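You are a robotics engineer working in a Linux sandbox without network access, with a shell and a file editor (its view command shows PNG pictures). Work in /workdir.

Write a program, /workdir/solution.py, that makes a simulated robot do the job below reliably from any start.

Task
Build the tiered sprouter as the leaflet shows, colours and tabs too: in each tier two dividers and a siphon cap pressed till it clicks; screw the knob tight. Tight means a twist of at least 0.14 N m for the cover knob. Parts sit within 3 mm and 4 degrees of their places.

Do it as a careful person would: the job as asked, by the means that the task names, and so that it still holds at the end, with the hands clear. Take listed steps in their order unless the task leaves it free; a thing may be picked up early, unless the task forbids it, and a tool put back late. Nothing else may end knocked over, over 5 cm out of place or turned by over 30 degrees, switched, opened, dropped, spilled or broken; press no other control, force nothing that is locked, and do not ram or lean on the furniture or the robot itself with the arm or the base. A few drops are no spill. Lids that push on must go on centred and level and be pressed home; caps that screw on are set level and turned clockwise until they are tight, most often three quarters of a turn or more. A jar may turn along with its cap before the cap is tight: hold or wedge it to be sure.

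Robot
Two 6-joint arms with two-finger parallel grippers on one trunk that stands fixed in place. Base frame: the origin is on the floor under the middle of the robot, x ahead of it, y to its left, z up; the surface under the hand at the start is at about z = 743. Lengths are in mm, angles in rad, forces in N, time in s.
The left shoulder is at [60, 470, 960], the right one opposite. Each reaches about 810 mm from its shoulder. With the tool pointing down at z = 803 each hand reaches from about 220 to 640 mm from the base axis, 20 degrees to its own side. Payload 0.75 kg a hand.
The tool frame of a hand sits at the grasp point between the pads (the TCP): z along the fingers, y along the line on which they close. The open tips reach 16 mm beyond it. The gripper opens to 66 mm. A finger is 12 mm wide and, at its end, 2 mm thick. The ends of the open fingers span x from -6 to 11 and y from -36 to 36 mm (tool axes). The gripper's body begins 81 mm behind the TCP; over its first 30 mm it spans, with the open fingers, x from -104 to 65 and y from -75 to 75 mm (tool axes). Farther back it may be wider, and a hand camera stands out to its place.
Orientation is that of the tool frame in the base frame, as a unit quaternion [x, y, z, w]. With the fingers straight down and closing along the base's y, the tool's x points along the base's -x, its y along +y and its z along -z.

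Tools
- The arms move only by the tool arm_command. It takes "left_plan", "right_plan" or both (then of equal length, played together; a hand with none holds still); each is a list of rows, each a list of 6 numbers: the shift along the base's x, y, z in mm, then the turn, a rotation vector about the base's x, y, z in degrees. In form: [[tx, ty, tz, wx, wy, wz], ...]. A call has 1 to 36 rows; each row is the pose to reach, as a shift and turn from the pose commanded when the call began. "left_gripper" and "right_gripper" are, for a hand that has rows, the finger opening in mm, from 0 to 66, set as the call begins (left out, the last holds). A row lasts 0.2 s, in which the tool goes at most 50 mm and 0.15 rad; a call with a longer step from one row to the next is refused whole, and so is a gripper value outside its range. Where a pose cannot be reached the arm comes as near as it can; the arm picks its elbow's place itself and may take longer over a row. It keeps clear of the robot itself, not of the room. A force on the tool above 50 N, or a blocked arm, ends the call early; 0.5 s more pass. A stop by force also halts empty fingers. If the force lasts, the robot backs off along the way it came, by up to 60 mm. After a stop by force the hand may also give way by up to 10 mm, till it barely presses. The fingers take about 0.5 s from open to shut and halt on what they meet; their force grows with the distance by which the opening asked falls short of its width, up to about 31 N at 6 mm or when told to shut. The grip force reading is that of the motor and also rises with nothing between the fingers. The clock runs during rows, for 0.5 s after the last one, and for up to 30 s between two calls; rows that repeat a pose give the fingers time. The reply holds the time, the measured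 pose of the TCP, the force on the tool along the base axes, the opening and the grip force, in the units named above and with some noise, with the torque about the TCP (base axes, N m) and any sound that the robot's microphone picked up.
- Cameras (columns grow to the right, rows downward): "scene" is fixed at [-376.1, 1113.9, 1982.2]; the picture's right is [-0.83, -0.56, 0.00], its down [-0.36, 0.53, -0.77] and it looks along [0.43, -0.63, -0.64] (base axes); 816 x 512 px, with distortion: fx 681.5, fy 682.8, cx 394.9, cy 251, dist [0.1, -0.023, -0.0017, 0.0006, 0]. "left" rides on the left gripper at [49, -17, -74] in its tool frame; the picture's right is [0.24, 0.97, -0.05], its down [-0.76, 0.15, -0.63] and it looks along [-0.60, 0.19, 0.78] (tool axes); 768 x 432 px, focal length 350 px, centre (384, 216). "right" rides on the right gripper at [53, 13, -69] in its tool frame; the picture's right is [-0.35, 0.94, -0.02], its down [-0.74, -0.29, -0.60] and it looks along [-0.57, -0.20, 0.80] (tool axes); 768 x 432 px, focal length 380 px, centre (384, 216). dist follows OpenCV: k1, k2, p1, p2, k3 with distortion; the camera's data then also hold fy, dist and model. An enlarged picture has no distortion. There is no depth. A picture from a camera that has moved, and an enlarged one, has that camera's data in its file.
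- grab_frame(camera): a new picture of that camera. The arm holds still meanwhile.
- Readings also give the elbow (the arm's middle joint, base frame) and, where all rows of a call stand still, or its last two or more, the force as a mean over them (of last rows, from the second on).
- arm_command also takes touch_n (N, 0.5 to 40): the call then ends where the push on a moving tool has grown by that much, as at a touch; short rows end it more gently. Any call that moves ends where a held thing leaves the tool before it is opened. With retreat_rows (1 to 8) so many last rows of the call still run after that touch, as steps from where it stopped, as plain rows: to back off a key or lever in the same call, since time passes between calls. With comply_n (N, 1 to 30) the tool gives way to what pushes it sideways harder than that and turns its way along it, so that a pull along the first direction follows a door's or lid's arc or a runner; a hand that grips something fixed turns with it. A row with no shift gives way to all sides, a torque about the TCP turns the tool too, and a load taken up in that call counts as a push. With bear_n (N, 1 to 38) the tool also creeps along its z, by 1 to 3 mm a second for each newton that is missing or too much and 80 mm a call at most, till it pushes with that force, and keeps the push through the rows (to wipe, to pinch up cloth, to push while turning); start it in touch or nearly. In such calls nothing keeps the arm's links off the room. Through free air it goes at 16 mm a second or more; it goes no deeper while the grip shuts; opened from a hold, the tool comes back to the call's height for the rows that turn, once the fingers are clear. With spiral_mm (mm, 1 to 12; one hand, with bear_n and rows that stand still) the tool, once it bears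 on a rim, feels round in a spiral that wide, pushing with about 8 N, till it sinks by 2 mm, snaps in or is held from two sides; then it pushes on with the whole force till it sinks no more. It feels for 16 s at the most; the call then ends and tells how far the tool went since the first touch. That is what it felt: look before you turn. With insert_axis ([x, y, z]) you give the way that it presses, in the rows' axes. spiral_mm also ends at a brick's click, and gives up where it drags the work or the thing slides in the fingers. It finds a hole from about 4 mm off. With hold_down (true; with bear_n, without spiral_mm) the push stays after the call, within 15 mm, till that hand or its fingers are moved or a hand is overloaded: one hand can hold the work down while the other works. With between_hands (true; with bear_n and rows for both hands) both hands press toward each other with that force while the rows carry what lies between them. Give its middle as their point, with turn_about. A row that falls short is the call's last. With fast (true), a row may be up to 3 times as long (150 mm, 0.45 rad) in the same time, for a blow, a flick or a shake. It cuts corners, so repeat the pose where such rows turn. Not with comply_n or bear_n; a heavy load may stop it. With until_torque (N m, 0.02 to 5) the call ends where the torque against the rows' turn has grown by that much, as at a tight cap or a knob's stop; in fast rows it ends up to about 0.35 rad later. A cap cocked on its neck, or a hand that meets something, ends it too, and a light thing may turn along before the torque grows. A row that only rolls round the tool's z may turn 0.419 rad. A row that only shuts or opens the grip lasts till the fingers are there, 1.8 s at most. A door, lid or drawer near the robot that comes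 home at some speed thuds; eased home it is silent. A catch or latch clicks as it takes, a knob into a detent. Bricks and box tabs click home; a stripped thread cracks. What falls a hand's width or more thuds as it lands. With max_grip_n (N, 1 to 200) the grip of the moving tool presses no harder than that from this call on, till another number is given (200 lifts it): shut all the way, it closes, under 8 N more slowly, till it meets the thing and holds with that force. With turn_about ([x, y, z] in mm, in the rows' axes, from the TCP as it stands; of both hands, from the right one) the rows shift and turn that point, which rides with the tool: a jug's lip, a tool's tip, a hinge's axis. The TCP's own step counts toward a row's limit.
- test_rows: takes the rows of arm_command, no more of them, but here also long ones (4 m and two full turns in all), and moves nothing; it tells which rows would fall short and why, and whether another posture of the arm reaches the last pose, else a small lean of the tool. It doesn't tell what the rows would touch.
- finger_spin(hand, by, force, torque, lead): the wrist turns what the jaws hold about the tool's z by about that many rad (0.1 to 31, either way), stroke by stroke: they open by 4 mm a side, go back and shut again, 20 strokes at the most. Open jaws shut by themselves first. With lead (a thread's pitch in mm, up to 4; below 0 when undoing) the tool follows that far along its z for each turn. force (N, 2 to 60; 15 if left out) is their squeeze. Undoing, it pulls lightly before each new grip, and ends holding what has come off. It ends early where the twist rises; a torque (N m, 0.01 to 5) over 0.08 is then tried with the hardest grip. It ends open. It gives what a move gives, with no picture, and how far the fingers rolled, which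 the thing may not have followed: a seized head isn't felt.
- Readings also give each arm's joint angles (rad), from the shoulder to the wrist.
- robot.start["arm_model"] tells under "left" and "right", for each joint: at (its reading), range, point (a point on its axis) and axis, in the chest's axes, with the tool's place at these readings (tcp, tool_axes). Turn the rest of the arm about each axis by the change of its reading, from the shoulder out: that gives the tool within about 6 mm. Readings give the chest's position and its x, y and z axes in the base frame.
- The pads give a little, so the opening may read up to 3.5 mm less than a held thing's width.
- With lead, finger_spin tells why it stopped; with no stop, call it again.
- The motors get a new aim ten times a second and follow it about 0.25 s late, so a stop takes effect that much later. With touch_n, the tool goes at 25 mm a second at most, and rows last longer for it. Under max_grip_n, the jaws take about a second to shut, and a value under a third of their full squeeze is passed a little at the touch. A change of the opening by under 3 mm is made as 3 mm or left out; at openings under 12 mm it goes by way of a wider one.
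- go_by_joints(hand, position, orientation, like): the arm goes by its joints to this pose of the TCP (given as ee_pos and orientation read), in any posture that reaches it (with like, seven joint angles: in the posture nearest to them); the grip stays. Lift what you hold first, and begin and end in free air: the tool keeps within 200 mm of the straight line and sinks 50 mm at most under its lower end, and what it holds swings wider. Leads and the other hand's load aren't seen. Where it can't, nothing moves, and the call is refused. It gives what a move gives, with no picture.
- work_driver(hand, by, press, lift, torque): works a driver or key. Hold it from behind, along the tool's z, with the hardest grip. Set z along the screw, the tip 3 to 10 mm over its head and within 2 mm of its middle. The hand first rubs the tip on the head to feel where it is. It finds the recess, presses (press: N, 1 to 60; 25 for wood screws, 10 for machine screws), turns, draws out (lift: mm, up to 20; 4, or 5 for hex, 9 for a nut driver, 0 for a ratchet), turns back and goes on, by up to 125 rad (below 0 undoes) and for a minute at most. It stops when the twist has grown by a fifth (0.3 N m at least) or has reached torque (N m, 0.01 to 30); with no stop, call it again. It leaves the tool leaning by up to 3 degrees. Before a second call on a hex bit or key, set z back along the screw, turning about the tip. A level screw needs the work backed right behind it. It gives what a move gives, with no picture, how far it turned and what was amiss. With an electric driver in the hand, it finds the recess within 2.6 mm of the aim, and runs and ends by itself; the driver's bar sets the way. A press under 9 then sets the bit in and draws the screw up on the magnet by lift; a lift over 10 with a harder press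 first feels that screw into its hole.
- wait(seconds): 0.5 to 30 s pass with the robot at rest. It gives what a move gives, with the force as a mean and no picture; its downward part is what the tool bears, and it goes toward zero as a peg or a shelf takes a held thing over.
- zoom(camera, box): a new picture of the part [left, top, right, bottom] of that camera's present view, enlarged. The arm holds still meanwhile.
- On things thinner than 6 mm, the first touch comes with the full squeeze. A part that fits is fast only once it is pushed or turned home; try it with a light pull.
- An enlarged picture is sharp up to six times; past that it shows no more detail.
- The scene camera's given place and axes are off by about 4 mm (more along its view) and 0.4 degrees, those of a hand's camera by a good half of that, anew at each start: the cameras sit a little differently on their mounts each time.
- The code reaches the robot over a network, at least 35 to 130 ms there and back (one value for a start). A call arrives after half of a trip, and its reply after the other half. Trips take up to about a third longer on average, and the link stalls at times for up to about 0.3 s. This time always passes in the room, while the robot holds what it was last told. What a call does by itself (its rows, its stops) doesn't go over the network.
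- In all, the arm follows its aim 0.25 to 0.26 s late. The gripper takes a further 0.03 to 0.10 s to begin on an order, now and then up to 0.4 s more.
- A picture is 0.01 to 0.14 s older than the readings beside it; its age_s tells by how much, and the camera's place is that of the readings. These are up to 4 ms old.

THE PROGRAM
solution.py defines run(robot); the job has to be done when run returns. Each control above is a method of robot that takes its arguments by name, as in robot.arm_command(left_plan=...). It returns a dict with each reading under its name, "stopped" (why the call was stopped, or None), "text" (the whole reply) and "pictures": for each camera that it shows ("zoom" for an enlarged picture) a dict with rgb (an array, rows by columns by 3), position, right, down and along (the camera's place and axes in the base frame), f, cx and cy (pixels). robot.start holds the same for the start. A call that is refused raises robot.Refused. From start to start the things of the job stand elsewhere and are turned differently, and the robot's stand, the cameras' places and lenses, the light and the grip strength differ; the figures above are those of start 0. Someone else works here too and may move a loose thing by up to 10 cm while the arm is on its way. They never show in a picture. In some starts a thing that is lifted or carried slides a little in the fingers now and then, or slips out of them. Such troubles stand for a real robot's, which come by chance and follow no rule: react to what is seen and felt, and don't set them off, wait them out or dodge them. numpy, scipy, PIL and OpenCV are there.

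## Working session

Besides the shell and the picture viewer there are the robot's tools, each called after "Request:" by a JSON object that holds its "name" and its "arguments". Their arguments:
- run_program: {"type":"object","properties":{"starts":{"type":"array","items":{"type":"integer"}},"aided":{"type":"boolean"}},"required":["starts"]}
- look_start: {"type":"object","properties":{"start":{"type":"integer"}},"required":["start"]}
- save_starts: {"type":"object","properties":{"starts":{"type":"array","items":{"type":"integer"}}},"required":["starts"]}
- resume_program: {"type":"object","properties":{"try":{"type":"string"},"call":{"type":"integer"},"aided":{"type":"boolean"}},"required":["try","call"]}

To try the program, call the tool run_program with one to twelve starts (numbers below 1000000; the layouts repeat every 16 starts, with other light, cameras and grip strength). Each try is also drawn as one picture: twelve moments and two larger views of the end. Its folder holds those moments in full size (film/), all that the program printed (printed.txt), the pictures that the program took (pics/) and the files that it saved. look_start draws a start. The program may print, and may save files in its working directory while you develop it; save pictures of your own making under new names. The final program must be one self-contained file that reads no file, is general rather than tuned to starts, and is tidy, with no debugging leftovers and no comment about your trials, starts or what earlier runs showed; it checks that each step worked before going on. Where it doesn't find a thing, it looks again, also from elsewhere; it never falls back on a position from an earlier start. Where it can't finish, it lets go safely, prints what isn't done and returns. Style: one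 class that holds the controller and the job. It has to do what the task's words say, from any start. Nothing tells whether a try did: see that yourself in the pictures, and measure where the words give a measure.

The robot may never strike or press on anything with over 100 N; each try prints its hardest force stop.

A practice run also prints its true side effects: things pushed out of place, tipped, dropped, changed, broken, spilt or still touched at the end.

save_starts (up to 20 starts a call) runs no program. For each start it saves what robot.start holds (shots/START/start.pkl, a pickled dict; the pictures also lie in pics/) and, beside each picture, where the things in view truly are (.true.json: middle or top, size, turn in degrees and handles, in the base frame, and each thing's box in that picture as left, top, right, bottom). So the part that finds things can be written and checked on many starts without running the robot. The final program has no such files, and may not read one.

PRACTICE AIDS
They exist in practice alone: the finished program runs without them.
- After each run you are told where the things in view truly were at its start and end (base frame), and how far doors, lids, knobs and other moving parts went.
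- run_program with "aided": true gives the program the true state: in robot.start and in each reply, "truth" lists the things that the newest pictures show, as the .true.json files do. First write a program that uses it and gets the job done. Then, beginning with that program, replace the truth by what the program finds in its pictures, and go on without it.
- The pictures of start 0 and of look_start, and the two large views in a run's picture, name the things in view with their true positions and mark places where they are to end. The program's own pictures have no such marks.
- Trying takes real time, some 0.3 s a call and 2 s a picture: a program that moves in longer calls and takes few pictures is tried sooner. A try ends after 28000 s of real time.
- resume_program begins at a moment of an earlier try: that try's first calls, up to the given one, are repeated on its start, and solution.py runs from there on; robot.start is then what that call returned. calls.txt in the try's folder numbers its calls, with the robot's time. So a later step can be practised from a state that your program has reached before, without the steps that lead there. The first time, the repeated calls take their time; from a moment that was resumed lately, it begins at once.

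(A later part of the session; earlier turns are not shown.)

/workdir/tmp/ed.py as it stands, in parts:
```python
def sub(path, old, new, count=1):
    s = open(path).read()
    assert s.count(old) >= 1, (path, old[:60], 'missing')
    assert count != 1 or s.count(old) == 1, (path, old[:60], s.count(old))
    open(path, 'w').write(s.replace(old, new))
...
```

```bash
cd /workdir; cat dev/p2.py
```

```text
MAP_LOW, MAP_HIGH, MAP_CELL = np.array([160., -600.]), np.array([800., 620.]), 4.
CELLS = np.dstack(np.meshgrid(*map(np.arange, MAP_LOW, MAP_HIGH, [MAP_CELL] * 2), indexing='ij'))
TABLE, BOARD = 1, 2
FORECOURT = block((0, 430), (-700, 700), (0,))[:, :2]
MIDDLE_PLACES = [(400, 220), (400, -240), (420, 10), (540, 220), (540, -220), (310, 250), (310, -270), (330, -10),
                 (580, -10)]
LEFT_PLACES = [(340, 390), (560, 370), (230, 430), (680, 300), (470, 520), (300, 170), (450, 330)]
RIGHT_PLACES = [(430, -410), (560, -390), (320, -450), (450, -540), (450, -300)]
WANDER = np.array([1.2, 1.2, 1.2, .005, .005, .005])
FEELERS = np.array([(0, 0), (0, 0), (0, 1), (0, -1), (1, 0), (-1, 0), (0, 0), (1.2, 1.2), (-1.2, -1.2), (1.2, -1.2),
                    (-1.2, 1.2)])
ROLL, TIGHT = 2.65, .14
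SKID = np.array([1, 1, 0, 0, 0, .01])
GRASP = np.array([1.5, .3, 2, .025, .04, .01])
SLIDE = np.array([.4, .03, .4, .002, .015, .002])


class Builder:
    """Finds the parts, plans the moves and builds the sprouter."""

    def __init__(self, robot):
        self.robot = robot
        self.state, self.covariance = np.zeros(0), np.zeros((0, 0))
        self.unknowns([.05])
        self.table = self.node(None, shift(z=743), (0, 0, 9, 0, 0, 0))
        self.board = self.node(self.table, shift(z=8.2), (0, 0, .5, 0, 0, 0))
        self.left, self.right = self.arms = [self.new_arm(name) for name in SHOULDERS]
        self.base = self.part('base', BASE, 'white')
        self.tiers = [self.part(f'{colour} tier', TIER, colour) for colour in ('green', 'yellow', 'orange')]
        self.cover = self.part('cover', COVER, 'white')
        self.dividers = [self.part(f'divider {n}', DIVIDER, 'white') for n in range(1, 7)]
        self.caps = [self.part(f'siphon cap {n}', CAP, 'red') for n in range(1, 4)]
        self.knob = self.part('knob', KNOB, 'greenish')
        self.large = [*self.tiers, self.cover, self.base]
        self.parts = [*self.large, *self.dividers, *self.caps, self.knob]
        self.ground_votes = np.zeros((3, *CELLS.shape[:2]))
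        self.area = block((420, 430), (-200, 200), (0,))[:, :2]
        self.reply, self.doubt, self.album, self.sounds = robot.start, 1., [], ''
        self.read(robot.start)

    # ------------------------------------------------------------ what is known

    def unknowns(self, deviations):
        """Adds entries to the filter's state and returns their indices."""
        at = np.arange(len(deviations)) + len(self.state)
        self.state = np.pad(self.state, (0, len(at)))
        self.covariance = np.pad(self.covariance, (0, len(at)))
        self.covariance[at, at] = np.square(deviations)
        return at

    def node(self, parent, home, deviations=(0,) * 6, name=None, **traits):
        """A frame that rides on its parent: at its home, but for six entries of the state."""
        at = self.unknowns(deviations)
        return Record(name=name or f'frame {at[0]}', parent=parent, home=home, at=at, **traits)

    def part(self, name, model, tone):
        return self.node(self.table, np.eye(4), name=name, model=model, tone=tone, sized=True, known=False,
                         checked=False, votes=0., disturbed=False, doubted=False, fitted=False, missed=0)

    def new_arm(self, name):
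        start, picture = self.robot.start, self.robot.start['pictures'][name]
        tool = rigid(Rotation.from_quat(start[f'{name}_orientation']).as_matrix(), start[f'{name}_ee_pos'])
        mount = inv(tool) @ rigid(np.transpose([picture[k] for k in ('right', 'down', 'along')]), picture['position'])
        ray = unit(TIP - mount[:3, 3])
        side = unit(np.cross((0, 1, 0), ray))
        arm = self.node(None, np.eye(4), WANDER, name, shoulder=SHOULDERS[name], joints=None, aim=None, held=None,
                        bound_for=[], parked=False, adrift=False,
                        bias=np.zeros((2, 6)), opening=OPEN, width=OPEN, force=np.zeros(3), f=picture['f'],
                        gains=colour_gains([picture['rgb']]),
                        gaze=rigid(np.transpose([side, np.cross(ray, side), ray]), mount[:3, 3]))
        arm.errors = self.unknowns([.015, .015, .02, .05, .05, .05] + [0, .01, .01, .005, .005, 0] + [8, 8, 8])
        arm.camera = self.node(arm, mount, (1.8, 1.8, 2.2, .003, .003, .003))
        arm.fingers = {side: self.node(arm, np.eye(4), (.3, .2, .3, 0, 0, 0), model=model, tone='black', sized=False)
                       for side, model in FINGERS.items()}
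        arm.body = self.node(arm, np.eye(4), model=gripper_body(mount), sized=False)
        return arm

    def size(self, thing=None):
        """The parts' size against the nominal one."""
        return 1 + self.state[0] if thing is None or thing.sized else 1.

    def sized(self, poses):
        poses = np.array(poses)
        poses[..., :3, 3] *= self.size()
        return poses

    def frame(self, node):
        """A node's pose in the room, and the twist that each entry of the state gives it."""
        outer, motion = np.eye(4), np.zeros((6, len(self.state)))
        if node.parent:
            outer, motion = self.frame(node.parent)
        elif node in self.arms:
            offsets, sag, stand = np.split(self.state[node.errors], [6, 12])
            frames = links(node.shoulder + stand, node.joints + offsets + sag * node.load)
            outer, columns = frames[-1], joint_twists(frames)
            motion[:, node.errors] = np.c_[columns, columns * node.load, np.eye(6, 3)]
        pose = outer @ nudged(node.home, self.state[node.at])
        motion[:3, node.at[:3]] = outer[:3, :3]
        motion[:, node.at[3:]] = twists(outer[:3, :3].T, pose[:3, 3])
        return pose, motion

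    def pose(self, node):
        return self.frame(node)[0]

    def placing(self, thing, pose=None):
        """Takes the model's points into the room."""
        return (self.pose(thing) if pose is None else pose) @ np.diag([self.size(thing)] * 3 + [1])

    def middle(self, thing, pose=None):
        return apply(self.placing(thing, pose), (0, 0, thing.model.height / 2))

    def level(self, surface):
        return self.pose(surface)[Z, 3]

    def put(self, thing, parent, pose, deviations, pivot=None):
        """From now on the thing rides on the parent, about at this pose."""
        thing.parent, thing.home, thing.known = parent, inv(self.pose(parent)) @ pose, True
        self.state[thing.at] = self.covariance[thing.at] = self.covariance[:, thing.at] = 0
        self.loosen(thing, deviations, pivot)

    def loosen(self, thing, deviations, pivot=None):
        """The thing may have shifted, and turned about the pivot or its middle, by so much (in its parent's axes)."""
        pivot = self.middle(thing) if pivot is None else pivot
        lever = (self.pose(thing)[:3, 3] - pivot) @ self.pose(thing.parent)[:3, :3]
        spread = np.eye(6)
        spread[:3, 3:] = np.cross(np.eye(3), lever).T
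        spread *= deviations
        self.covariance[np.ix_(thing.at, thing.at)] += spread @ spread.T

    def anchor(self, thing, camera):
        """The thing's place on the ground was taken from the camera's, so it shares the errors of that."""
        (pose, own), (eye, motion) = self.frame(thing), self.frame(camera)
        slopes = at_point(own - motion, self.middle(thing))
        ray = pose[:3, 3] - eye[:3, 3]
        slopes = np.vstack([slopes[:2] - np.outer(ray[:2] / ray[Z], slopes[Z]), slopes[5]])
        at, mixing = thing.at[[X, Y, 5]], np.eye(len(self.state))
        mixing[at] = 2 * mixing[at] - np.linalg.solve(slopes[:, at], slopes)
        self.covariance = mixing @ self.covariance @ mixing.T

    def remember(self, thing):
        return self.state.copy(), self.covariance.copy(), thing.parent, thing.home, getattr(thing, 'known', True)

    def recall(self, thing, memory):
        state, covariance, thing.parent, thing.home, thing.known = memory
        self.state, self.covariance = state.copy(), covariance.copy()

    def known(self, things=None):
        return [thing for thing in (self.parts if things is None else things) if thing.known]

    # ------------------------------------------------------------ seeing

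    def look(self, arm, things=(), margin=15.):
        """A picture of the arm's camera, enlarged round the things."""
        view = Record(arm=arm, reply=self.reply, pose=self.pose(arm.camera), f=arm.f, centre=np.array([384., 216.]),
                      size=(768, 432))
        box = None
        if things:
            pixels, local = project(view, np.vstack([apply(self.placing(t), t.model.corners) for t in things]))
            pad = margin * view.f / np.maximum(local[:, 2:], 30)
            low, high = np.clip([(pixels - pad).min(0), (pixels + pad).max(0)], 0, view.size)
            half = view.centre * max(.2, *((high - low) / view.size))
            middle = np.clip((low + high) / 2, half, view.size - half)
            if half[0] < 350:
                box = np.rint([*(middle - half), *(middle + half)]).astype(int).tolist()
        reply = self.robot.zoom(camera=arm.name, box=box) if box else self.robot.grab_frame(camera=arm.name)
        picture = reply['pictures']['zoom' if box else arm.name]
        view.rgb = cv2.GaussianBlur(np.asarray(picture['rgb'], 'f4'), (0, 0), .7) * arm.gains
        view.f, view.size = picture['f'], view.rgb.shape[1::-1]
        view.centre = np.array([picture['cx'], picture['cy']]) - .5
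        return view

    def occluders(self, view):
        fingers = [finger for arm in self.arms for finger in arm.fingers.values()]
        return [*self.known(), *fingers, self.other(view.arm).body]

    def in_sight(self, view, points, but=None):
        """Which points of the room lie in the picture with nothing known in front of them."""
        view.pose = self.pose(view.arm.camera)
        eye = view.pose[:3, 3]
        pixels, local = project(view, points)
        seen = in_picture(view, pixels) & (local[:, Z] > 10)
        rays = unit(points - eye)
        for other in self.occluders(view):
            placing = self.placing(other)
            passing = norm(np.cross(rays[seen], placing[:3, 3] - eye), axis=1)
            if other is not but and (passing < 1.5 * other.model.radius).any():
                seen[seen] = ~hidden_by(other.model, apply(inv(placing), points[seen]), apply(inv(placing), eye))
        return seen

    def sight(self, view, thing):
        """The points of the thing's edges that the view should show."""
        placing, edges = self.placing(thing), thing.model.edges
        eye = apply(inv(placing), self.pose(view.arm.camera)[:3, 3])
        points, directions, numbers = edge_points(thing.model, eye, view.f, 6)
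        seen = self.in_sight(view, apply(placing, points), None if thing.sized else thing)
        sure, convex = np.array([(edge.sure, edge.convex) for edge in edges])[numbers].T
        tones = np.array([edge.tone or thing.tone for edge in edges])[numbers]
        loose = thing.parent in (self.table, self.board)
        if thing.model is DIVIDER and not loose:
            sure = convex
        if thing.model in (CAP, KNOB) and not loose:
            tones[convex] = 'ruddy' if thing.model is CAP else 'dark'
        if thing.model is TIER and loose:
            facing = abs((np.cross(directions, (0, 0, 1)) * unit(eye - points)).sum(1))
            sure &= (facing > .45) | (points[:, Z] > TIER.height - 2)
        backed = hidden_by(thing.model, points, 2 * points - eye)
        useless = np.where(backed, convex, np.isin(tones, ('light', 'crease')))
        sure, seen = sure & ~useless, seen & ~useless
        pixels, onward = (project(view, apply(placing, p[seen]))[0] for p in (points, points + .1 * directions))
        return Record(view=view, thing=thing, points=points[seen], pixels=pixels, numbers=numbers[seen],
                      normals=unit(onward - pixels)[:, ::-1] * (-1, 1), sure=sure[seen], share=seen[sure].mean(),
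                      tones=tones[seen])

    def slopes(self, sight):
        """How far the sight's points now lie along their normals, how that changes with the state, and px per mm."""
        view, size = sight.view, self.size(sight.thing)
        (pose, own), (view.pose, camera) = self.frame(sight.thing), self.frame(view.arm.camera)
        places = apply(pose, sight.points * size)
        pixels, local = project(view, places)
        scale = view.f / np.maximum(local[:, Z], 1)
        pull = np.c_[sight.normals, -(sight.normals * (pixels - view.centre)).sum(1) / view.f]
        pull = pull * scale[:, None] @ view.pose[:3, :3].T
        slopes = np.c_[pull, np.cross(places, pull)] @ (own - camera)
        slopes[:, 0] = sight.thing.sized * (pull * (places - pose[:3, 3])).sum(1) / size
        return ((pixels - sight.pixels) * sight.normals).sum(1), slopes, scale

    def match(self, sight, most):
        """Notes the likeliest edges near each point of a sight, as far out as it may be wrong."""
        slopes = self.slopes(sight)[1][::4]
        doubt = np.sqrt(((slopes @ self.covariance) * slopes).sum(1).max())
        sight.reach = int(min(most, 3 * doubt + 7)) // 2 * 2
        evidence, places = edge_evidence(sight.view.rgb, sight.pixels, sight.normals, sight.tones, sight.reach)
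        evidence[~sight.sure] *= most < 10
        sight.slide = sight.normals @ best_slide(evidence, sight.normals, sight.reach) if most > 20 else 0
        best = np.argsort(-evidence, 1)[:, :5]
        sight.evidence, sight.places = np.take_along_axis(evidence, best, 1), np.take_along_axis(places, best, 1)

    def fit(self, thing, views, guess=0):
        """Updates the filter so that the thing's model lies on the views' edges, and tells how well it does."""
        prior, self.state = self.state, self.state + guess
        for most in (48, 16, 8, 4):
            sights = [sight for sight in (self.sight(view, thing) for view in views) if sight.sure.sum() > 7]
            if not sights:
                return Record(quality=0., score=0., share=0., surprise=0., sights=[])
            for sight in sights:
                self.match(sight, most)
            for step, narrowing in enumerate((3, 4, 5, 6.5)):
                normal, pull = 0, 0
                for sight in sights:
                    moved, slopes, scale = self.slopes(sight)
                    blur = np.hypot(max(sight.reach / narrowing, .9), .12 * scale)
                    misses = sight.places - moved[:, None]
                    offsets = misses - np.reshape(sight.slide, (-1, 1)) * (step == 0)
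                    odds = sight.evidence * np.exp(-.5 * (offsets / blur[:, None]) ** 2)
                    total = odds.sum(1)
                    sight.weights = 1.12 * total / (total + .12)
                    variance = self.doubt ** 2 + blur ** 2 / 2 + (.25 * scale) ** 2
                    trust = sight.weights * min(1, 70 / len(total)) / variance
                    normal = normal + slopes.T @ (slopes * trust[:, None])
                    pull = pull + slopes.T @ (trust * (odds * misses).sum(1) / (total + 1e-9))
                used = np.flatnonzero(np.diag(normal))
                square = np.ix_(used, used)
                gain = inv(np.eye(len(used)) + normal[square] @ self.covariance[square])
                force = gain @ (pull + normal @ (self.state - prior))[used]
                self.state = prior + self.covariance[:, used] @ force
        surprise = force @ self.covariance[square] @ force
        shrunk = self.covariance - self.covariance[:, used] @ gain @ normal[square] @ self.covariance[used]
        self.covariance = (shrunk + shrunk.T) / 2
        counts = np.array([min(sight.sure.sum(), 60) for sight in sights]) + 1e-9
        supports = [support(sight.weights[sight.sure], sight.normals[sight.sure]) for sight in sights]
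        return Record(quality=np.average(supports, weights=counts), surprise=surprise, sights=sights,
                      score=np.mean(np.concatenate([sight.weights for sight in sights])),
                      share=max(sight.share for sight in sights))

    def track(self, thing, views, slack=None, least=.6, guess=0):
        """Looks for the thing close to where it is thought to be. Nothing is learnt unless it is found."""
        memory = self.remember(thing)
        if slack is not None:
            self.loosen(thing, slack, apply(self.pose(thing.parent), TIP) if thing.parent in self.arms else None)
        result = self.fit(thing, views, guess)
        found = max(result.quality, result.score - .2) > least and result.surprise < 30
        if not found:
            self.recall(thing, memory)
        return found

    def track_held(self, thing, views, slack=1.):
        """Tracks a thing in the fingers, also if it has slid down or swung between them."""
        if self.track(thing, views, slack * SLIDE, .6):
            return True
        arm, memory, results = thing.parent, self.remember(thing), []
        tips = self.pose(arm) @ shift(*TIP)
        down = unit(-tips[Z, :3] * (1, 0, 1))
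        slides = product(shift(*np.outer(down, (0, 6, 12, 18))), turn(Y, (0, -.2, .2)))
        for pose in tips @ slides @ inv(tips) @ self.pose(thing):
            self.put(thing, arm, pose, GRASP * 1.5, tips[:3, 3])
            result = self.fit(thing, views)
            results.append(((result.quality + result.score) / 2 - result.surprise / 200, self.remember(thing)))
            self.recall(thing, memory)
        quality, memory = max(results, key=lambda result: result[0])
        if quality > .5:
            self.recall(thing, memory)
        return quality > .5

    def relocate(self, thing, view, radius=70.):
        """Tracks a thing that the view may show farther from its place than a fit reaches."""
        stance = shift(z=(self.level(thing) - self.level(self.resting(thing)[0])) / self.size())
        for found in self.spot(view, thing, stance, self.middle(thing), radius)[:1]:
            (pose, own), camera = self.frame(thing), self.frame(view.arm.camera)[1]
            miss = min((change_between(pose, found @ twin) for twin in BOTH_WAYS), key=lambda miss: abs(miss[5]))
            slopes = at_point(own - camera, pose[:3, 3])
            spread = slopes @ self.covariance @ slopes.T + np.diag(np.square((3, 3, 6, .2, .2, .05)))
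            return self.track(thing, [view], least=.72, guess=self.covariance @ slopes.T @ np.linalg.solve(spread, miss))
        return None

    def resting(self, thing):
        """The surface on which a loose thing is expected, and by how much its height and its lean may differ."""
        if thing.model.twins is None:
            return self.board, 6., .25 if thing.model is KNOB else .05
        if thing is self.base:
            return self.table, .5, .002
        return (self.board, 7., .06) if thing.disturbed else (self.board, .5, .002)

    def try_poses(self, thing, view, poses, slack=4., least=.7, share=.45):
        """Fits a loose thing from each of the poses and keeps the best fit, if it is good. Returns the good fits."""
        memory, results = self.remember(thing), []
        surface, rise, tipped = self.resting(thing)
        for pose in poses:
            self.put(thing, surface, pose, (slack, slack, rise, tipped, tipped, min(slack / thing.model.radius, .25)))
            self.anchor(thing, view.arm.camera)
            result = self.fit(thing, [view])
            result.memory, result.pose = self.remember(thing), self.pose(thing)
            self.recall(thing, memory)
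            if min(result.quality, result.score + .2) > least and result.surprise < 30 and result.share > share:
                results.append(result)
        results.sort(key=lambda result: -result.score)
        if results:
            self.recall(thing, results[0].memory)
        return results

    def uncovered(self, view, but=None):
        """Mask of the pixels that show neither a finger nor a known thing."""
        view.pose = self.pose(view.arm.camera)
        mask = np.ones(view.size[::-1], 'u1')
        for thing in self.occluders(view):
            if thing is not but:
                placing = self.placing(thing)
                for solid in thing.model.solids:
                    pixels, local = project(view, apply(placing, solid))
                    if local[:, Z].min() > 0 or thing.parent is view.arm:
                        fill_hull(mask, pixels, 0)
        return cv2.erode(mask, np.ones((5, 5)))

    def likeness(self, view, thing, free):
        """For each pixel: from 1 where it looks like the thing to -1 where it doesn't. White counts by contrast."""
        sure, level = tone_measures(view.rgb, thing.tone)
        width = int(14 * view.f / (view.pose[Z, 3] - self.level(self.board))) | 1
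        if thing.model is DIVIDER:
            sure = sure * ramp(cv2.morphologyEx(level, cv2.MORPH_TOPHAT, np.ones((width, width))), .08, .3)
        elif thing.tone == 'white':
            nearby, count = (cv2.blur(image.astype('f4'), (3 * width // 2,) * 2) for image in (level * free, free))
            sure = sure * ramp(level - nearby / (count + 1e-6), -.04, .04)
        return (2 * sure - 1) * free

    def spot(self, view, thing, stance, near=None, radius=150.):
        """Poses, best first, in which the thing would explain a patch of the view, resting in this stance."""
        model, cell, ground = thing.model, thing.model.cell, self.level(self.resting(thing)[0])
        likeness = self.likeness(view, thing, self.uncovered(view, thing))
        eye = view.pose[:3, 3]
        near, radius = (eye[:2], 1.5 * (eye[Z] - ground)) if near is None else (near[:2], radius)
        low, high = np.maximum(near - radius, MAP_LOW), np.minimum(near + radius, MAP_HIGH)
        if (high - low).min() < 20:
            return []
        yaws = model.yaws[:1] if model.twins is None and abs(stance[Z, Z]) > .9 else model.yaws
        turned = turn(Z, yaws) @ self.sized(stance)
        solids = [apply(self.placing(thing, turned), solid) for solid in model.ridges or model.solids]
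        z = ground + max(solid[..., Z].max() for solid in solids)
        half, tile = int((1.15 * model.radius + 1.3 * min(model.height, 30)) / cell), int(100 / cell)
        flat = from_above(view, cv2.blur(likeness, (2, 2)), low - half * cell, high + half * cell, cell, z)
        scores, which = np.zeros((2, len(flat) - 2 * half, flat.shape[1] - 2 * half))
        for i, j in np.mgrid[:len(scores):tile, :scores.shape[1]:tile].reshape(2, -1).T:
            patch = flat[i:i + tile + 2 * half, j:j + tile + 2 * half]
            place = np.array([*(low + cell * (np.array([i, j]) + np.array(patch.shape) / 2 - half)), ground])
            for k in range(len(yaws)):
                inside = np.zeros((2 * half + 1,) * 2, 'f4')
                for solid in solids:
                    rays = solid[k] + place - eye
                    shadow = (eye + rays * ((z - eye[Z]) / rays[:, 2:]) - place)[:, :2]
                    fill_hull(inside, shadow[:, ::-1] / cell + half, 1)
                if (patch > 0).sum() < .3 * inside.sum():
                    break
                rim = cv2.dilate(inside, np.ones((7, 7))) - inside
                score = cv2.matchTemplate(patch, .6 * inside / inside.sum() - .4 * rim / rim.sum(), cv2.TM_CCORR)
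                here = np.s_[i:i + tile, j:j + tile]
                which[here][score > scores[here]] = k
                scores[here] = np.maximum(score, scores[here])
        poses = []
        while scores.max() > .33 and len(poses) < 9:
            peak = np.unravel_index(scores.argmax(), scores.shape)
            k = int(which[peak])
            poses.append(shift(*(low + cell * np.array(peak)), ground) @ turned[k])
            footprint = np.vstack([solid[k] for solid in solids])[:, None] * 1.5 + circle(4, 0, count=6)
            fill_hull(scores, (footprint.reshape(-1, 3)[:, :2] / cell + peak)[:, ::-1], 0)
        return poses

    def discover(self, view, things, near=None, radius=150.):
        """Looks all over the view for those of the things that aren't known."""
        for kind in {(thing.model.name, thing.tone): thing for thing in things if not thing.known}.values():
            missing = [t for t in things if t.model is kind.model and t.tone == kind.tone and not t.known]
            poses = [pose for stance in kind.model.stances for pose in self.spot(view, kind, stance, near, radius)]
            failures = 0
            while missing and poses and failures < 3:
                close = [norm(self.middle(kind, pose) - self.middle(kind, poses[0])) < 12 for pose in poses]
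                rivals = [pose for pose, is_close in zip(poses, close) if is_close]
                poses = [pose for pose, is_close in zip(poses, close) if not is_close]
                if self.try_poses(missing[0], view, rivals, share=.6 if kind.tone == 'white' else .5):
                    missing.pop(0)
                else:
                    failures += 1

    def map_ground(self, view):
        """Notes where the view shows bare table, bare board or something else."""
        free = self.uncovered(view)
        z = self.level(self.table) + 4
        rgb = from_above(view, cv2.blur(view.rgb, (3, 3)), MAP_LOW, MAP_HIGH, MAP_CELL, z) + 1
        distance = norm(CELLS - view.pose[:2, 3], axis=2) / (view.pose[Z, 3] - z)
        seen = (from_above(view, free, MAP_LOW, MAP_HIGH, MAP_CELL, z) > .99) & (distance < 1.4)
        warmth = np.log(rgb[..., 0] / rgb[..., 2])
        inner = seen & (CELLS[..., X] > 340) & (self.beyond(CELLS) < 60)
        if inner.sum() < 500:
            return
        grey = np.median(rgb[inner & (warmth < np.percentile(warmth[inner], 5) + .12)], 0)
        warmth -= np.log(grey[0] / grey[2])
        light = rgb.sum(2) / grey.sum()
        kind = np.where((abs(warmth) < .16) & (light > .55) & (light < 1.5), TABLE,
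                        np.where((warmth > .2) & (warmth < .9) & (light > .8), BOARD, 0))
        for k, votes in enumerate(self.ground_votes):
            votes += (seen & (kind == k)) / (1 + distance ** 2)
```

```bash
cd /workdir; cat dev/dbg.py; cat tmp/lg.sh; cat tmp/dr.py; cat mk.sh
```

```text
# ======================================================== development only
import os, pickle, time, sys, traceback, copy
np.set_printoptions(precision=1, suppress=True, linewidth=200)
LOG = None
def log(*a):
    global LOG
    if LOG is None: LOG = open('log.txt', 'w') if not os.environ.get('OFFLINE') else sys.stdout
    print(*a, file=LOG, flush=True)
class Tap:
    def __init__(s, robot, n=0): s.r = robot; s.start = robot.start; s.Refused = robot.Refused; s.n = n; s.truth = robot.start.get('truth'); s.clock = 0
    def __getattr__(s, name):
        def call(**kw):
            if s.clock > 2500: raise TimeoutError('dev time limit')
            out = getattr(s.r, name)(**kw); s.n += 1; s.clock = out.get('clock', s.clock)
            if out.get('truth') and out['pictures']:
                new = out['truth']; many = ('bed divider', 'siphon cap')
                s.truth = new + [t for t in (s.truth or []) if not any(u['name'] == t['name'] and (t['name'] not in many or norm(np.subtract(u['centre'], t['centre'])) < 6) for u in new)]
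            extra = [l for l in out['text'].split('\n') if not l.startswith(('clock', 'left', 'right', 'chest', 'truth'))] if not out['pictures'] else []
            if out.get('stopped') or extra: log(f'  #{s.n} {name}:', out.get('stopped'), ' | '.join(extra)[:400])
            return out
        return call
def overlay(b, sights, im=None):
    for s in sights:
        if not hasattr(s.view, 'im'): s.view.im = np.ascontiguousarray((255 * np.clip(s.view.rgb[..., ::-1] / 255, 0, 1) ** .8).astype('u1'))
        s.view.pose = b.pose(s.view.arm.camera)
        for p, w in zip(project(s.view, apply(b.placing(s.thing), s.points))[0], s.weights):
            cv2.circle(s.view.im, tuple(np.clip(p * 16, -9e4, 9e4).astype(int).tolist()), 14, (255, 80, 0) if w > .5 else (255, 0, 255), -1, cv2.LINE_AA, 4)
        cv2.imwrite(f'ov/{s.view.n:04d}.jpg', s.view.im)
TRUE = {'base': ('sprouter base', (0, -.9, 21)), 'cover': ('sprouter cover', (0, 0, 15.5)), 'knob': ('cover knob', (0, 0, 9.5)), 'divider': ('bed divider', (0, 0, 12)), 'siphon': ('siphon cap', (0, 0, 10))}
class Dbg(Builder):
    def dump(s, name, **more):
        d = {k: v for k, v in s.__dict__.items() if k not in ('robot', 'reply')}
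        if name.isdigit(): d.update(album=[], ground_votes=s.ground_votes.astype('f2'))
        pickle.dump((d, more), open(f'snap/{name}.pkl', 'wb'))
    def look(s, arm, *a, **k):
        v = Builder.look(s, arm, *a, **k); v.n = s.robot.n
        s.dump(f'{v.n:04d}', arm=arm.name, f=v.f, centre=v.centre, truth=s.robot.truth)
        return v
    def off(s, thing):
        name, c = TRUE.get(thing.name.split()[0], (thing.name, (9, 0, 20)))
        p = apply(s.placing(thing), c); T = [t for t in (s.robot.truth or []) if t['name'] == name]
        if not T: return f'at {p}'
        t = min(T, key=lambda t: norm(p - t['centre'])); M = s.pose(thing); per = 360 if thing.model in (TIER, BASE) else 180
        dy = (np.degrees(np.arctan2(M[1, 0], M[0, 0])) - t['yaw'] + per / 2) % per - per / 2
        return f"at {p.round()} err {p - t['centre']}" + (f' yaw {dy:.1f}' if thing.model.twins is not None else '') + f" tilt {np.degrees(lean(M)):.1f}/{t.get('tilt')}"
    def fit(s, thing, views, *a):
        t0 = time.process_time(); r = Builder.fit(s, thing, views, *a)
        if r.sights and os.path.isdir('ov'): overlay(s, r.sights)
        if thing.sized or r.quality < .6:
            line = (f'  #{[v.n for v in views]} {"".join(v.arm.name[0] for v in views)} {thing.name}: q {r.quality:.2f} sc {r.score:.2f} sh {r.share:.2f} su {r.surprise:.0f} ' + (s.off(thing) if thing.sized else ''))
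            if getattr(s, 'hush', None) is None: log(line)
            else: s.hush.append(((r.quality + r.score) / 2 - r.surprise / 200, line))
        return r
    def check_mark(s, thing, view):
        was, home = thing.votes, thing.home; Builder.check_mark(s, thing, view)
        if was != thing.votes and (was < 1.3 or thing.votes < was or home is not thing.home): log('    mark', thing.name, round(was, 2), round(thing.votes, 2), 'flip' * (home is not thing.home), 'DISSENT' * bool(was and (thing.votes < was or home is not thing.home)))
    def plan(s, thing, goals, *a, **k):
        t0 = time.process_time(); m = Builder.plan(s, thing, goals, *a, **k)
        if m: log(f'    plan {thing.name}: {m.arm.name} cost {m.cost:.1f} tilts {180 - np.degrees(lean(s.pose(thing) @ m.take)):.0f} {180 - np.degrees(lean(m.goal @ m.grip)):.0f} w {m.width:.1f} goal {m.goal[:3, 3].round()} lean {np.degrees(lean(m.goal)):.0f} yaw {np.degrees(np.arctan2(m.goal[1, 0], m.goal[0, 0])):.0f} cpu {time.process_time() - t0:.1f}')
        else: log('    plan', thing.name, None)
        return m
    def glide(s, arm, pose, *a, **k):
        n = s.robot.n; r = Builder.glide(s, arm, pose, *a, **k); m = change_between(pose, s.pose(arm))
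        log(f'    glide x{s.robot.n - n} off {m[:3]} {np.degrees(m[3:])} F {arm.force} w {arm.width}')
        return r
    def follow(s, arm, waypoints, *a, **k):
        before = [arm.joints.copy(), arm.aim.copy(), np.array(waypoints[-1]) - ([arm.joints, *waypoints][-2])]; r = Builder.follow(s, arm, waypoints, *a, **k)
        open('moves.txt', 'a').write(' '.join(map(str, np.r_[arm is s.left, k.get('free', True) and r, bool(arm.held) and arm.held.model.radius, (a or [1])[0], np.ravel(before), waypoints[-1], arm.aim, arm.joints, arm.force].round(6))) + '\n')
        if abs(arm.joints - waypoints[-1]).max() > .03: log('    !! lag', ((arm.joints - waypoints[-1]) * 1e3).round(), arm.force)
        return r
    def bear(s, arm, push, *a):
        p = s.pose(arm); r = Builder.bear(s, arm, push, *a); R = turn(Z, arm.joints[0])[:3, :3]
        log(f'    #{s.robot.n} bear {push:.0f}: moved {(s.pose(arm) - p)[:3, 3] @ R} z {s.level(arm):.1f} F {arm.force @ R} w {arm.width} tilt {180 - np.degrees(lean(p)):.0f}', s.reply.get('heard') or '')
        return r
    def stir(s, arm, radius, *a):
        p = s.pose(arm); h = s.misfit(arm.move).height; r = Builder.stir(s, arm, radius, *a); R = turn(Z, arm.joints[0])[:3, :3]
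        log(f'    #{s.robot.n} stir {radius}: moved {(s.pose(arm) - p)[:3, 3] @ R} h {h:.1f} -> {s.misfit(arm.move).height:.1f} off {(s.pose(arm.held) - s.over(arm.move))[:2, 3] @ R[:2, :2]} F {arm.force @ R}')
        return r
    def is_past(s, move, gate):
        m = s.misfit(move); R = turn(Z, move.arm.joints[0])[:2, :2]; o = (s.pose(move.thing) - s.over(move))[:2, 3] @ R; r = Builder.is_past(s, move, gate)
        log(f'    #{s.robot.n} past {gate} {r}: h {m.height:.1f} top {m.top:.1f} -> {s.misfit(move).top:.1f} off {o} -> {(s.pose(move.thing) - s.over(move))[:2, 3] @ R}')
        return r
    def route(s, *a):
        r = Builder.route(s, *a)
        if r.lack > 25: log(f'    route lack {r.lack:.0f} hindered {r.hindered}')
        return r
    def track_held(s, thing, views, *a):
        s.hush = []; r = Builder.track_held(s, thing, views, *a); lines = s.hush; s.hush = None
        for l in lines[:1]: log(l[1])
        if len(lines) > 1: log('  searched' + max(lines[1:])[1])
        return r
    def grip(s, arm, *a, **k):
        r = Builder.grip(s, arm, *a, **k); log(f'    #{s.robot.n} grip {a} w {arm.width} N {s.reply[arm.name + "_grasp_force"]} F {arm.force}')
        return r
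    def watch(s, move, *a):
        r = Builder.watch(s, move, *a); m = change_between(move.place, inv(s.pose(move.support)) @ s.pose(move.thing))
        log(f'    watch {r} off {m[:3]} {np.degrees(m[3:])} inhand {s.state[move.thing.at] * np.repeat([1, 57.3], 3)}')
        return r
    def roll(s, arm, a):
        r = Builder.roll(s, arm, a)
        if r > .08 or a > 1: log(f'    #{s.robot.n} roll {a:.2f} q5 {arm.joints[5]:.2f} T {r} F {arm.force} z {s.pose(arm)[2, 3]:.1f}', s.reply.get('heard') or '')
        return r
    def watch_knob(s, move):
        r = Builder.watch_knob(s, move); T = {t['name']: t for t in s.robot.truth or []}
        log(f'    watch_knob {r} h {s.misfit(move).height:.1f} shear {s.shear()[:2]} tool off {(s.pose(move.arm) - s.over(move) @ move.grip)[:3, 3]}', np.subtract(T['sprouter base']['centre'], T['sprouter cover']['centre'])[:2] + .9 * s.pose(s.base)[:2, 1] if T else '')
        return r
    def report(s):
        log('   size', s.size(), 'table', s.level(s.table), 'board', s.level(s.board))
        for t in s.known(): log('   =', t.name, t.checked, s.off(t), 'axis yaw', round(np.degrees(np.arctan2(*s.pose(t)[1::-1, 2]))) if t.model.twins is None else '')
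        log('   unknown', [t.name for t in s.parts if not t.known])
def traced(name, snap=False):
    f = getattr(Builder, name, None)
    if f is None: return
    def g(s, *a, **k):
        brief = lambda v: v if isinstance(v, bool) else v.name if hasattr(v, 'name') else [brief(w) for w in v] if isinstance(v, list) and len(v) < 4 else v[:3, 3].round().tolist() if np.ndim(v) == 2 and np.shape(v) == (4, 4) else np.round(v, 2).tolist() if isinstance(v, (int, float, tuple)) or (isinstance(v, np.ndarray) and v.size < 4) else v if isinstance(v, str) else '.'
        n = s.robot.n; log(f'#{n} t={s.robot.clock:.0f} cpu={time.process_time():.0f} {name}', *[brief(v) for v in a])
        if snap: s.dump(f'{name}_{n:04d}', args=a)
        r = f(s, *a, **k)
        if isinstance(r, (bool, np.bool_)) and not r: log(f'  #{s.robot.n} {name} FAILED')
        return r
    setattr(Dbg, name, g)
def restore(path, robot=None):
    d, more = pickle.load(open(path, 'rb')); b = Dbg.__new__(Dbg); b.sounds = ''; b.__dict__.update(d); b.robot = robot or Record(n=0, clock=0, truth=more.get('truth'))
    for t in b.parts: t.model = {'base': BASE, 'cover': COVER, 'knob': KNOB, 'divider': DIVIDER, 'siphon': CAP}.get(t.name.split()[0], TIER)
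    for t in b.parts: t.doubted = getattr(t, 'doubted', False); t.missed = getattr(t, 'missed', 0); t.votes = getattr(t, 'votes', 0.)
    for a in b.arms:
        a.parked = getattr(a, 'parked', False); a.adrift = getattr(a, 'adrift', False)
        for k, f in a.fingers.items(): f.model = FINGERS[k]
    return b, more
_print = print
def print(*a, **k):
    _print(*a, **k)
    if not k and a and str(a[0]).startswith('Stopped'): log('GIVEUP', a[0].split('. Not')[0][9:])
def run(robot):
    os.makedirs('ov', exist_ok=True); os.makedirs('snap', exist_ok=True); cv2.setNumThreads(1)
    if RESUME:
        b, more = restore(RESUME, Tap(robot, int(RESUME[-8:-4]))); b.read(robot.start); globals()['args'] = more.get('args')
    else: b = Dbg(Tap(robot))
    try: exec(MAIN, {**globals(), "b": b})
    except Exception: log(traceback.format_exc()); print(traceback.format_exc()[-150:])
    b.dump(f'end_{b.robot.n:04d}'); log('END', b.robot.n, b.robot.clock, 'cpu', time.process_time())
for n in 'search inspect view_from park pick set_down line_up press let_go lose approach knob_caught'.split(): traced(n)
for n in 'survey place_base add seat thread screw stroke tighten restage'.split(): traced(n, True)
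#!/bin/bash
# lg.sh run [from-call] [to-call] [level]: level 0 = steps only, 1 = + watch/push, 2 = all
f=$(ls -d /workdir/runs/$1*)/log.txt
awk -v a=${2:-0} -v b=${3:-99999} '{ if (match($0,/#\[?[0-9]+/)) { s=substr($0,RSTART,RLENGTH); gsub(/[^0-9]/,"",s); n=s+0 } if (n>=a && n<=b) print }' $f |
case ${4:-1} in 0) grep -v "^    glide\|: q \|^    watch\|view_from\| grip \|^    plan divider\|let_go\| park\| inspect";; 1) grep -v "^    glide\|: q \|view_from\|^    plan divider\|let_go\| park" | sed 's/inhand.*//';; *) cat;; esac | sed 's/np.float64//; s/cpu=[0-9]* //' | cut -c1-${W:-170}
import numpy as np,sys,runpy
g=runpy.run_path('dev/p1.py'); globals().update(g)
np.set_printoptions(precision=0, suppress=True, linewidth=200)
for run in sys.argv[1:]:
  d=np.loadtxt(f'runs/{run}/moves.txt')
  for side in (1,0):
    out=[]
    for i,r in enumerate(d):
        if r[0]!=side or not r[1] or r[2]>50: continue
        q0,a0,leg,goal,aim,q=r[4:40].reshape(6,6); sh=SHOULDERS['left' if r[0] else 'right']
        up,dn=resting_lags(sh,q); e=q-np.where(leg>0,up,dn)
        if abs(leg).min()<1e-3: continue
        A,B=links(sh,np.array([aim,e]))[-1]; c=change_between(A,B); out.append(np.r_[i,c[:3],1e3*c[3:]@A[:3,:3]])
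    out=np.array(out); print(run,side,' '.join(str(np.median(c,0).round().astype(int).tolist()).replace(' ','') for c in np.array_split(out,7)))
#!/bin/bash
# mk.sh final | mk.sh [main code] [resume snapshot]
cd /workdir
if [ "$1" = final ]; then cat dev/p[1-9].py > solution.py; else
cat dev/p[1-9].py dev/dbg.py > solution.py
python3 - "${1:-b.build()}" "$2" >> solution.py <<'P'
import sys,os
print('MAIN =',repr(sys.argv[1])); print('RESUME =',repr(os.path.abspath(sys.argv[2]) if sys.argv[2] else None))
P
cp solution.py tmp/sol.py
fi
python3 -c "import runpy; runpy.run_path('solution.py')"
```

```bash
cd /workdir; W=190 tmp/lg.sh 042_start62 70 110 2 | head -70
```

```text
  #[70] l base: q 0.42 sc 0.52 sh 0.26 su 8 at [374.  69. 758.] err [ 0.6 -0.4  0.9] yaw 2.2 tilt 0.1/0
    glide x1 off [ 0.1 -0.5  1. ] [-0.4 -0.3 -0. ] F [-0.4  0.2  2.2] w 26.0
    #72 grip (0,) w 5.5 N 27.3 F [-0.8  0.2  5.8]
    glide x1 off [-1.1  2.2 -4.7] [ 0.2  0.2 -0.1] F [ 3.6 -4.4 -7.6] w 5.5
#73 t=185 set_down . [330.0, 50.0, 737.0]
    route lack 59 hindered False
#73 t=185 park right
    route lack 59 hindered False
    glide x1 off [-1.3  1.7 -0.6] [0.4 0.5 0.1] F [-1.6  4.4  0.3] w 5.5
    glide x1 off [-0.  -0.9  3.1] [-0.3  0.1  0.1] F [-2.5  4.1  7.7] w 5.5
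#77 t=195 let_go . frame 1 [330.0, 50.0, 737.0] [3.0, 3.0, 0.5, 0.0, 0.0, 0.05]
    #79 grip ((25.82296407802273),) w 25.5 N 0.1 F [-1.   2.1  0. ]
    glide x1 off [0.1 0.7 0.2] [-0.2 -0.1  0. ] F [-0.2  0.1 -4.3] w 25.5
    #81 grip (66.0,) w 65.5 N 0.0 F [ 0.4 -1.2 -3.2]
  #[82] l base: q 0.83 sc 0.78 sh 0.32 su 2 at [329.  49. 758.] err [-1.2 -2.9  0.8] yaw 0.5 tilt 0.2/0
#82 t=200 view_from left [329.22, 49.88, 757.78] 240 55 -1.7
  #[84] l base: q 0.82 sc 0.84 sh 0.72 su 4 at [329.  49. 758.] err [-0.8 -3.1  0.7] yaw 0.0 tilt 0.3/0
#84 t=203 view_from left [329.22, 49.88, 757.78] 240 55 -0.3
  #[86] l base: q 0.94 sc 0.90 sh 0.89 su 6 at [330.  49. 758.] err [-0.3 -3.2  1.1] yaw -0.2 tilt 0.2/0
#86 t=207 park left
#87 t=211 view_from right [329.22, 49.88, 757.78] 240 55 0.39
  #[89] r base: q 0.89 sc 0.84 sh 0.71 su 3 at [329.  49. 758.] err [-0.6 -3.2  1. ] yaw -0.4 tilt 0.3/0
#89 t=216 view_from right [329.22, 49.88, 757.78] 240 55 1.79
  #[91] r base: q 0.77 sc 0.71 sh 0.79 su 5 at [330.  49. 758.] err [ 0.1 -3.2  0.8] yaw -0.3 tilt 0.4/0
#91 t=220 add ['green tier'] base [0.0, 0.0, 36.0]
    plan green tier: left cost 1.6 tilts 0 0 w 2.3 goal [331.  50. 772.] lean 0 yaw -29 cpu 0.0
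#91 t=220 view_from right [330.58, 49.64, 766.5] 310 40 1.09 .
#92 t=223 pick .
  #[94] l green tier: q 0.97 sc 0.87 sh 0.27 su 0 at [276. 277. 764.] err [ 1.7 -2.   0.5] yaw -0.7 tilt 0.1/0
    !! lag [ -1. -78. -22.   7.  99.  -5.] [ 1.  -0.3  3. ]
    !! lag [ -0. -76. -22.   4.  97.  -4.] [0.8 0.2 3.7]
    !! lag [ -0. -77. -21.   3.  97.  -3.] [-0.4 -0.7  3.1]
    glide x3 off [ 1.  -0.7 24.1] [-0.  -0.1  0. ] F [-0.4 -0.7  3.1] w 22.1
  #[98] l green tier: q 0.97 sc 0.87 sh 0.22 su 0 at [276. 277. 764.] err [ 1.5 -1.8  0.4] yaw -0.6 tilt 0.1/0
    !! lag [ -1. -85. -12.   3.  95.   3.] [ 1.3 -0.1  3. ]
    !! lag [  0. -84. -12.   5.  93.  -8.] [1.1 0.6 3.4]
    !! lag [ -1. -83. -14.   5.  96.  -5.] [ 0.4 -1.5  3.8]
    glide x3 off [ 0.9 -0.7 24. ] [ 0.1 -0.2  0. ] F [ 0.4 -1.5  3.8] w 22.1
    #102 grip (0,) w 0.0 N 20.0 F [1.5 0.1 3.2]
    #103 grip ((21.923277736487773),) w 22.1 N 0.1 F [ 1.4 -0.5  2.4]
    !! lag [  2. -58. -37.   2.  96.   0.] [-0.5 -0.6 -5.3]
    glide x1 off [ 1.9 -1.3 23.2] [0.1 0.  0. ] F [-0.5 -0.6 -5.3] w 22.1
#104 t=243 lose green tier
  #104 pick FAILED
#104 t=243 search ['green tier'] .
#104 t=243 view_from left [276.97, 268.65, 745.12] 330 68
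    !! lag [ -0. -25. -63.   1.  78.  -1.] [ 0.7  1.  -3.2]
  #[106] l green tier: q 0.72 sc 0.86 sh 0.99 su 1 at [276. 278. 764.] err [ 2.2 -1.4  0.1] yaw -0.6 tilt 1.2/0
#106 t=245 inspect green tier
#106 t=245 view_from left [277.58, 268.99, 764.03] 270 62 -0.75
    !! lag [ -1. -37. -60.   9.  97. -20.] [ 4.7 -3.1  1.3]
  #[108] l green tier: q 0.99 sc 0.83 sh 0.95 su 2 at [276. 278. 765.] err [ 1.6 -1.4  1.1] yaw -0.6 tilt 0.4/0
    mark green tier 0.0 1.0  
#108 t=251 view_from left [277.58, 268.99, 764.03] 270 62 0.15
    !! lag [  4. -36. -53.  -4.  93.   3.] [0. 2. 2.]
  #[110] l green tier: q 0.97 sc 0.72 sh 1.00 su 2 at [276. 277. 765.] err [ 1.7 -1.6  1.4] yaw -0.6 tilt 0.3/0
#110 t=254 view_from left [277.58, 268.99, 764.03] 270 62 -1.65
    !! lag [  2. -30. -59.   0.  92.  -7.] [-4.3  1.1 -2.5]
```

```bash
cd /workdir; W=190 tmp/lg.sh 042_start54 236 285 2 | head -80
```

```text
#236 t=396 seat .
  #[237] r green tier: q 0.72 sc 0.91 sh 0.47 su 0 at [337. -44. 801.] err [ 3.7  2.2 -0.2] yaw -0.4 tilt 0.3/0
  #[239, 240] rl siphon cap 3: q 0.91 sc 0.93 sh 0.69 su 1 at [294. -54. 837.] err [ 4.8  2.1 -0.3] tilt 0.9/0
  #[239, 240] rl green tier: q 0.67 sc 0.84 sh 0.27 su 1 at [337. -44. 801.] err [ 3.8  2.2 -0.2] yaw -0.3 tilt 0.3/0
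    watch True off [-0.1 -1.2 36.1] [-0.3  0.4  0. ] inhand [ 0.4  0.  -0.7  0.1  0.3  0. ]
#240 t=403 thread . 12 1
#240 t=403 line_up . 18 [0.0, 0.0, 0.0] False
    glide x1 off [ 0.3 -0.   0.4] [ 0.2 -0.3 -0.1] F [ 1.5 -2.9  3.4] w 16.5
  #[242, 243] rl siphon cap 3: q 0.85 sc 0.88 sh 0.68 su 0 at [294. -55. 820.] err [ 4.3  1.9 -0.7] tilt 0.7/0
  #[242, 243] rl green tier: q 0.62 sc 0.80 sh 0.18 su 0 at [337. -44. 801.] err [ 3.9  2.1 -0.2] yaw -0.4 tilt 0.3/0
    watch True off [-0.3 -0.1 19.7] [-0.   0.4 -0.1] inhand [ 0.4  0.1 -0.7  0.   0.3  0. ]
    glide x1 off [ 0.  -0.2  0.2] [-0.  -0.5 -0.1] F [-7.1 12.3  0.9] w 16.5
    #246 stir 3: moved [-0.6  0.3 -3.6] h 9.3 -> 5.9 off [-0.9  0.7] F [-13.1   0.4  -0.3]
  #[247, 248] rl siphon cap 3: q 0.79 sc 0.82 sh 0.68 su 0 at [294. -54. 807.] err [ 4.3  1.7 -0.1] tilt 1.3/1
  #[247, 248] rl green tier: q 0.68 sc 0.78 sh 0.14 su 1 at [337. -44. 801.] err [ 4.3  2.3 -0.3] yaw 0.2 tilt 0.3/0
    watch True off [ 0.  -0.6  6.1] [-0.9  0.3  0.7] inhand [ 0.2  0.1 -0.5  0.   0.2  0. ]
    #248 past 12 True: h 5.9 top 6.1 -> 5.8 off [-0.9  0.7] -> [-0.5  0.1]
    glide x1 off [ 0.  -0.8  2.4] [ 0.2 -0.4  0.2] F [ 4.9 -9.   9.8] w 16.5
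    #250 bear 16: moved [ 1.4  0.3 -0.4] z 817.6 F [ 6.3 -1.4 13.6] w 16.5 tilt 7 
    #251 bear 23: moved [-0.6 -0.1 -3.7] z 813.9 F [-9.5 -0.7 15. ] w 16.5 tilt 8 
#251 t=418 let_go . green tier [295.0, -54.0, 790.0] [0.5, 0.5, 0.5, 0.01, 0.01, 0.0]
    #253 grip ((31.1867000201334),) w 31.4 N 0.0 F [-2.2  5.2 -0.2]
    glide x1 off [0.3 0.5 1.1] [-0.1 -0.1 -0.3] F [ 0.7 -1.9 -2.9] w 31.4
#254 t=422 approach .
  #[256] r green tier: q 0.69 sc 0.83 sh 0.27 su 2 at [338. -45. 801.] err [ 4.6  2.1 -0.3] yaw -0.3 tilt 0.3/0
  #[257, 258] rl siphon cap 3: q 0.71 sc 0.74 sh 1.00 su 2 at [295. -56. 801.] err [ 4.3  2.  -0.9] tilt 0.2/0
  #[257, 258] rl green tier: q 0.66 sc 0.78 sh 0.43 su 2 at [337. -45. 801.] err [ 4.4  2.1 -0.3] yaw -0.3 tilt 0.3/0
    watch True off [-0.3  0.3  0.9] [ 0.1 -0.1  0. ] inhand [-0.3  0.3  0.9  0.1 -0.1  0. ]
#258 t=430 press . 15
    glide x1 off [ 0.4 -0.6 -0.1] [-0.1  0.1 -0.2] F [ 1.1 -1.9  2.5] w 23.4
    glide x1 off [-0.1  0.2 -0.2] [-0.2  0.1  0.1] F [ 2.6 -6.3  2.1] w 23.4
    #261 grip ((13.964896386588249),) w 14.5 N 0.0 F [ 1.6 -2.2  0.7]
  #262 arm_command: None heard: snap
    #263 bear 12: moved [ 0.1  0.2 -0.4] z 826.8 F [-5.8  1.4 15.7] w 14.5 tilt 0 
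    #264 bear 15: moved [-0.2  0.1 -0.1] z 826.7 F [-8.  -0.2 14.7] w 13.9 tilt 0 
    #265 grip ((10.205116590199104),) w 10.6 N 1.4 F [ 0.6 -0.6 18.5]
    #266 grip ((15.039119185556576),) w 15.2 N 0.2 F [-3.6  6.1  0.1]
    !! lag [  1. -41.  89.  -2. -92.   2.] [ 2.8 -7.7  8.1]
    #268 grip ((31.1867000201334),) w 31.4 N 0.1 F [-2.9  7.8 -0.9]
    !! lag [  -1.  -22.  118.   -2. -110.    8.] [-1.4  3.1 -2.9]
    glide x1 off [ -2.4   3.9 -22.8] [-0.9  0.2 -0.4] F [-1.4  3.1 -2.9] w 31.4
#269 t=448 add ['yellow tier'] green tier [0.0, 0.0, 34.0]
    plan yellow tier: left cost 2.0 tilts 0 0 w 2.6 goal [347. -42. 816.] lean 0 yaw 15 cpu 0.0
#269 t=448 park left
    !! lag [ 42.  -8.   2. -55.  -9.  57.] [ 6.6 -0.1  0.7]
#270 t=454 view_from right [346.76, -42.47, 811.49] 310 40 0.98 .
#271 t=455 pick .
    !! lag [ 26.   6. -11. -64.  12.  65.] [-4.2  4.7  1.4]
  #[273] l yellow tier: q 0.31 sc 0.52 sh 0.36 su 32 at [342. 134. 770.] err [ 16.9 -40.7   0.4] yaw -0.4 tilt 0.0/0
#273 t=459 lose yellow tier
  #273 pick FAILED
#273 t=459 search ['yellow tier'] .
#273 t=459 view_from left [332.16, 140.0, 749.01] 330 68
    !! lag [ 25.   2.  -2. -49.  12.  35.] [ 4.3 -3.5 -0.1]
  #[275] l yellow tier: q 0.98 sc 0.92 sh 0.94 su 0 at [328. 176. 771.] err [3.3 0.6 0.7] yaw -0.2 tilt 0.2/0
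#275 t=461 inspect yellow tier
#275 t=461 view_from left [324.44, 184.5, 770.65] 270 62 -0.82
    !! lag [ 33.  -1.   2. -52.   4.  62.] [ 4.9 -4.6  0.7]
  #[277] l yellow tier: q 0.97 sc 0.93 sh 0.95 su 0 at [328. 176. 771.] err [3.1 1.  0.8] yaw -0.2 tilt 0.1/0
    mark yellow tier 0.0 1.0  
#277 t=464 view_from left [324.44, 184.5, 770.65] 270 62 0.08
    !! lag [ 14.  -5.  23. -33. -60.  38.] [ 3.6 -3.8  0.7]
  #[279] l yellow tier: q 0.99 sc 0.73 sh 0.73 su 0 at [328. 176. 771.] err [3.1 1.2 1. ] yaw -0.2 tilt 0.1/0
    mark yellow tier 1.0 1.93  
    plan yellow tier: left cost 2.0 tilts 8 8 w 2.6 goal [347. -42. 816.] lean 0 yaw 15 cpu 0.0
#279 t=468 view_from right [346.74, -42.47, 811.57] 310 40 0.98 .
#280 t=470 pick .
    !! lag [-11.  33. -44.  24.  63. -29.] [ 0.7 -0.5  2.3]
  #[282] l yellow tier: q 0.95 sc 0.77 sh 0.40 su 0 at [328. 176. 771.] err [2.9 1.3 0.8] yaw -0.4 tilt 0.2/0
    !! lag [ -6.  26. -41.  26.  63. -26.] [ 1.7 -0.6  2.6]
    !! lag [ -9.  26. -42.  30.  65. -29.] [ 5.1 -5.1 -2. ]
    !! lag [ -8.  25. -47.  32.  67. -30.] [ 3.4 -3.9 -1.4]
    glide x3 off [ 2.  -0.8  1.4] [ 2.4  1.6 -0.5] F [ 3.4 -3.9 -1.4] w 21.8
```

```bash
cd /workdir; ls runs/042_start54; sed -n '262,272p' runs/042_start54/calls.txt | cut -c1-900; echo; sed -n '92,97p' runs/042_start62/calls.txt | cut -c1-2200
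```

```text
calls.txt
film
film.png
log.txt
moves.txt
ov
pics
printed.txt
snap
solution.py
262 437.0 s arm_command
263 438.6 s arm_command
264 440.2 s arm_command
265 441.1 s arm_command
266 443.3 s arm_command
267 444.5 s arm_command
268 446.1 s arm_command
269 448.0 s arm_command
270 453.8 s arm_command
271 455.2 s arm_command
272 458.6 s arm_command

92 223.2 s arm_command
93 228.2 s arm_command
94 228.2 s zoom
95 229.3 s arm_command
96 231.1 s arm_command
97 232.9 s arm_command
```

```bash
cd /workdir; cat tmp/ed.py; cat > tmp/e.py <<'E'
from ed import *
sub('dev/dbg.py', """            if out.get('truth') and out['pictures']:
""", """            open('texts.txt', 'a').write(f"#{s.n} {name} { {k: np.round(v, 2).tolist() if isinstance(v, list) else v for k, v in kw.items()} }\\n" + ('' if out['pictures'] else ' | '.join(l for l in out['text'].split('\\n') if not l.startswith(('chest', 'truth'))) + '\\n'))
            if s.n >= getattr(Tap, 'limit', 1e9): raise TimeoutError('call limit')
            if out.get('truth') and out['pictures']:
""")
E
PYTHONPATH=tmp python3 tmp/e.py; ls runs/042_start62/snap | grep -v '^[0-9]' | head; ./mk.sh "Tap.limit=98; b.add(*args)" runs/042_start62/snap/add_0091.pkl; df -h . | tail -1
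```

```text
def sub(path, old, new, count=1):
    s = open(path).read()
    assert s.count(old) >= 1, (path, old[:60], 'missing')
    assert count != 1 or s.count(old) == 1, (path, old[:60], s.count(old))
    open(path, 'w').write(s.replace(old, new))
def method(path, name, new):
    import re
    s = open(path).read()
    m = re.search(r'^( *)def %s\(.*?(?=^\1(?:def |@|# ---)|^\S|\Z)' % name, s, re.S | re.M)
    assert m, (path, name)
    body = m.group(0); tail = body[len(body.rstrip('\n')):]
    open(path, 'w').write(s[:m.start()] + (new.strip('\n') + tail if new else '') + s[m.end():])
add_0091.pkl
end_0331.pkl
place_base_0060.pkl
survey_0002.pkl
/dev/vda        252G   18G   64G  22% /
```

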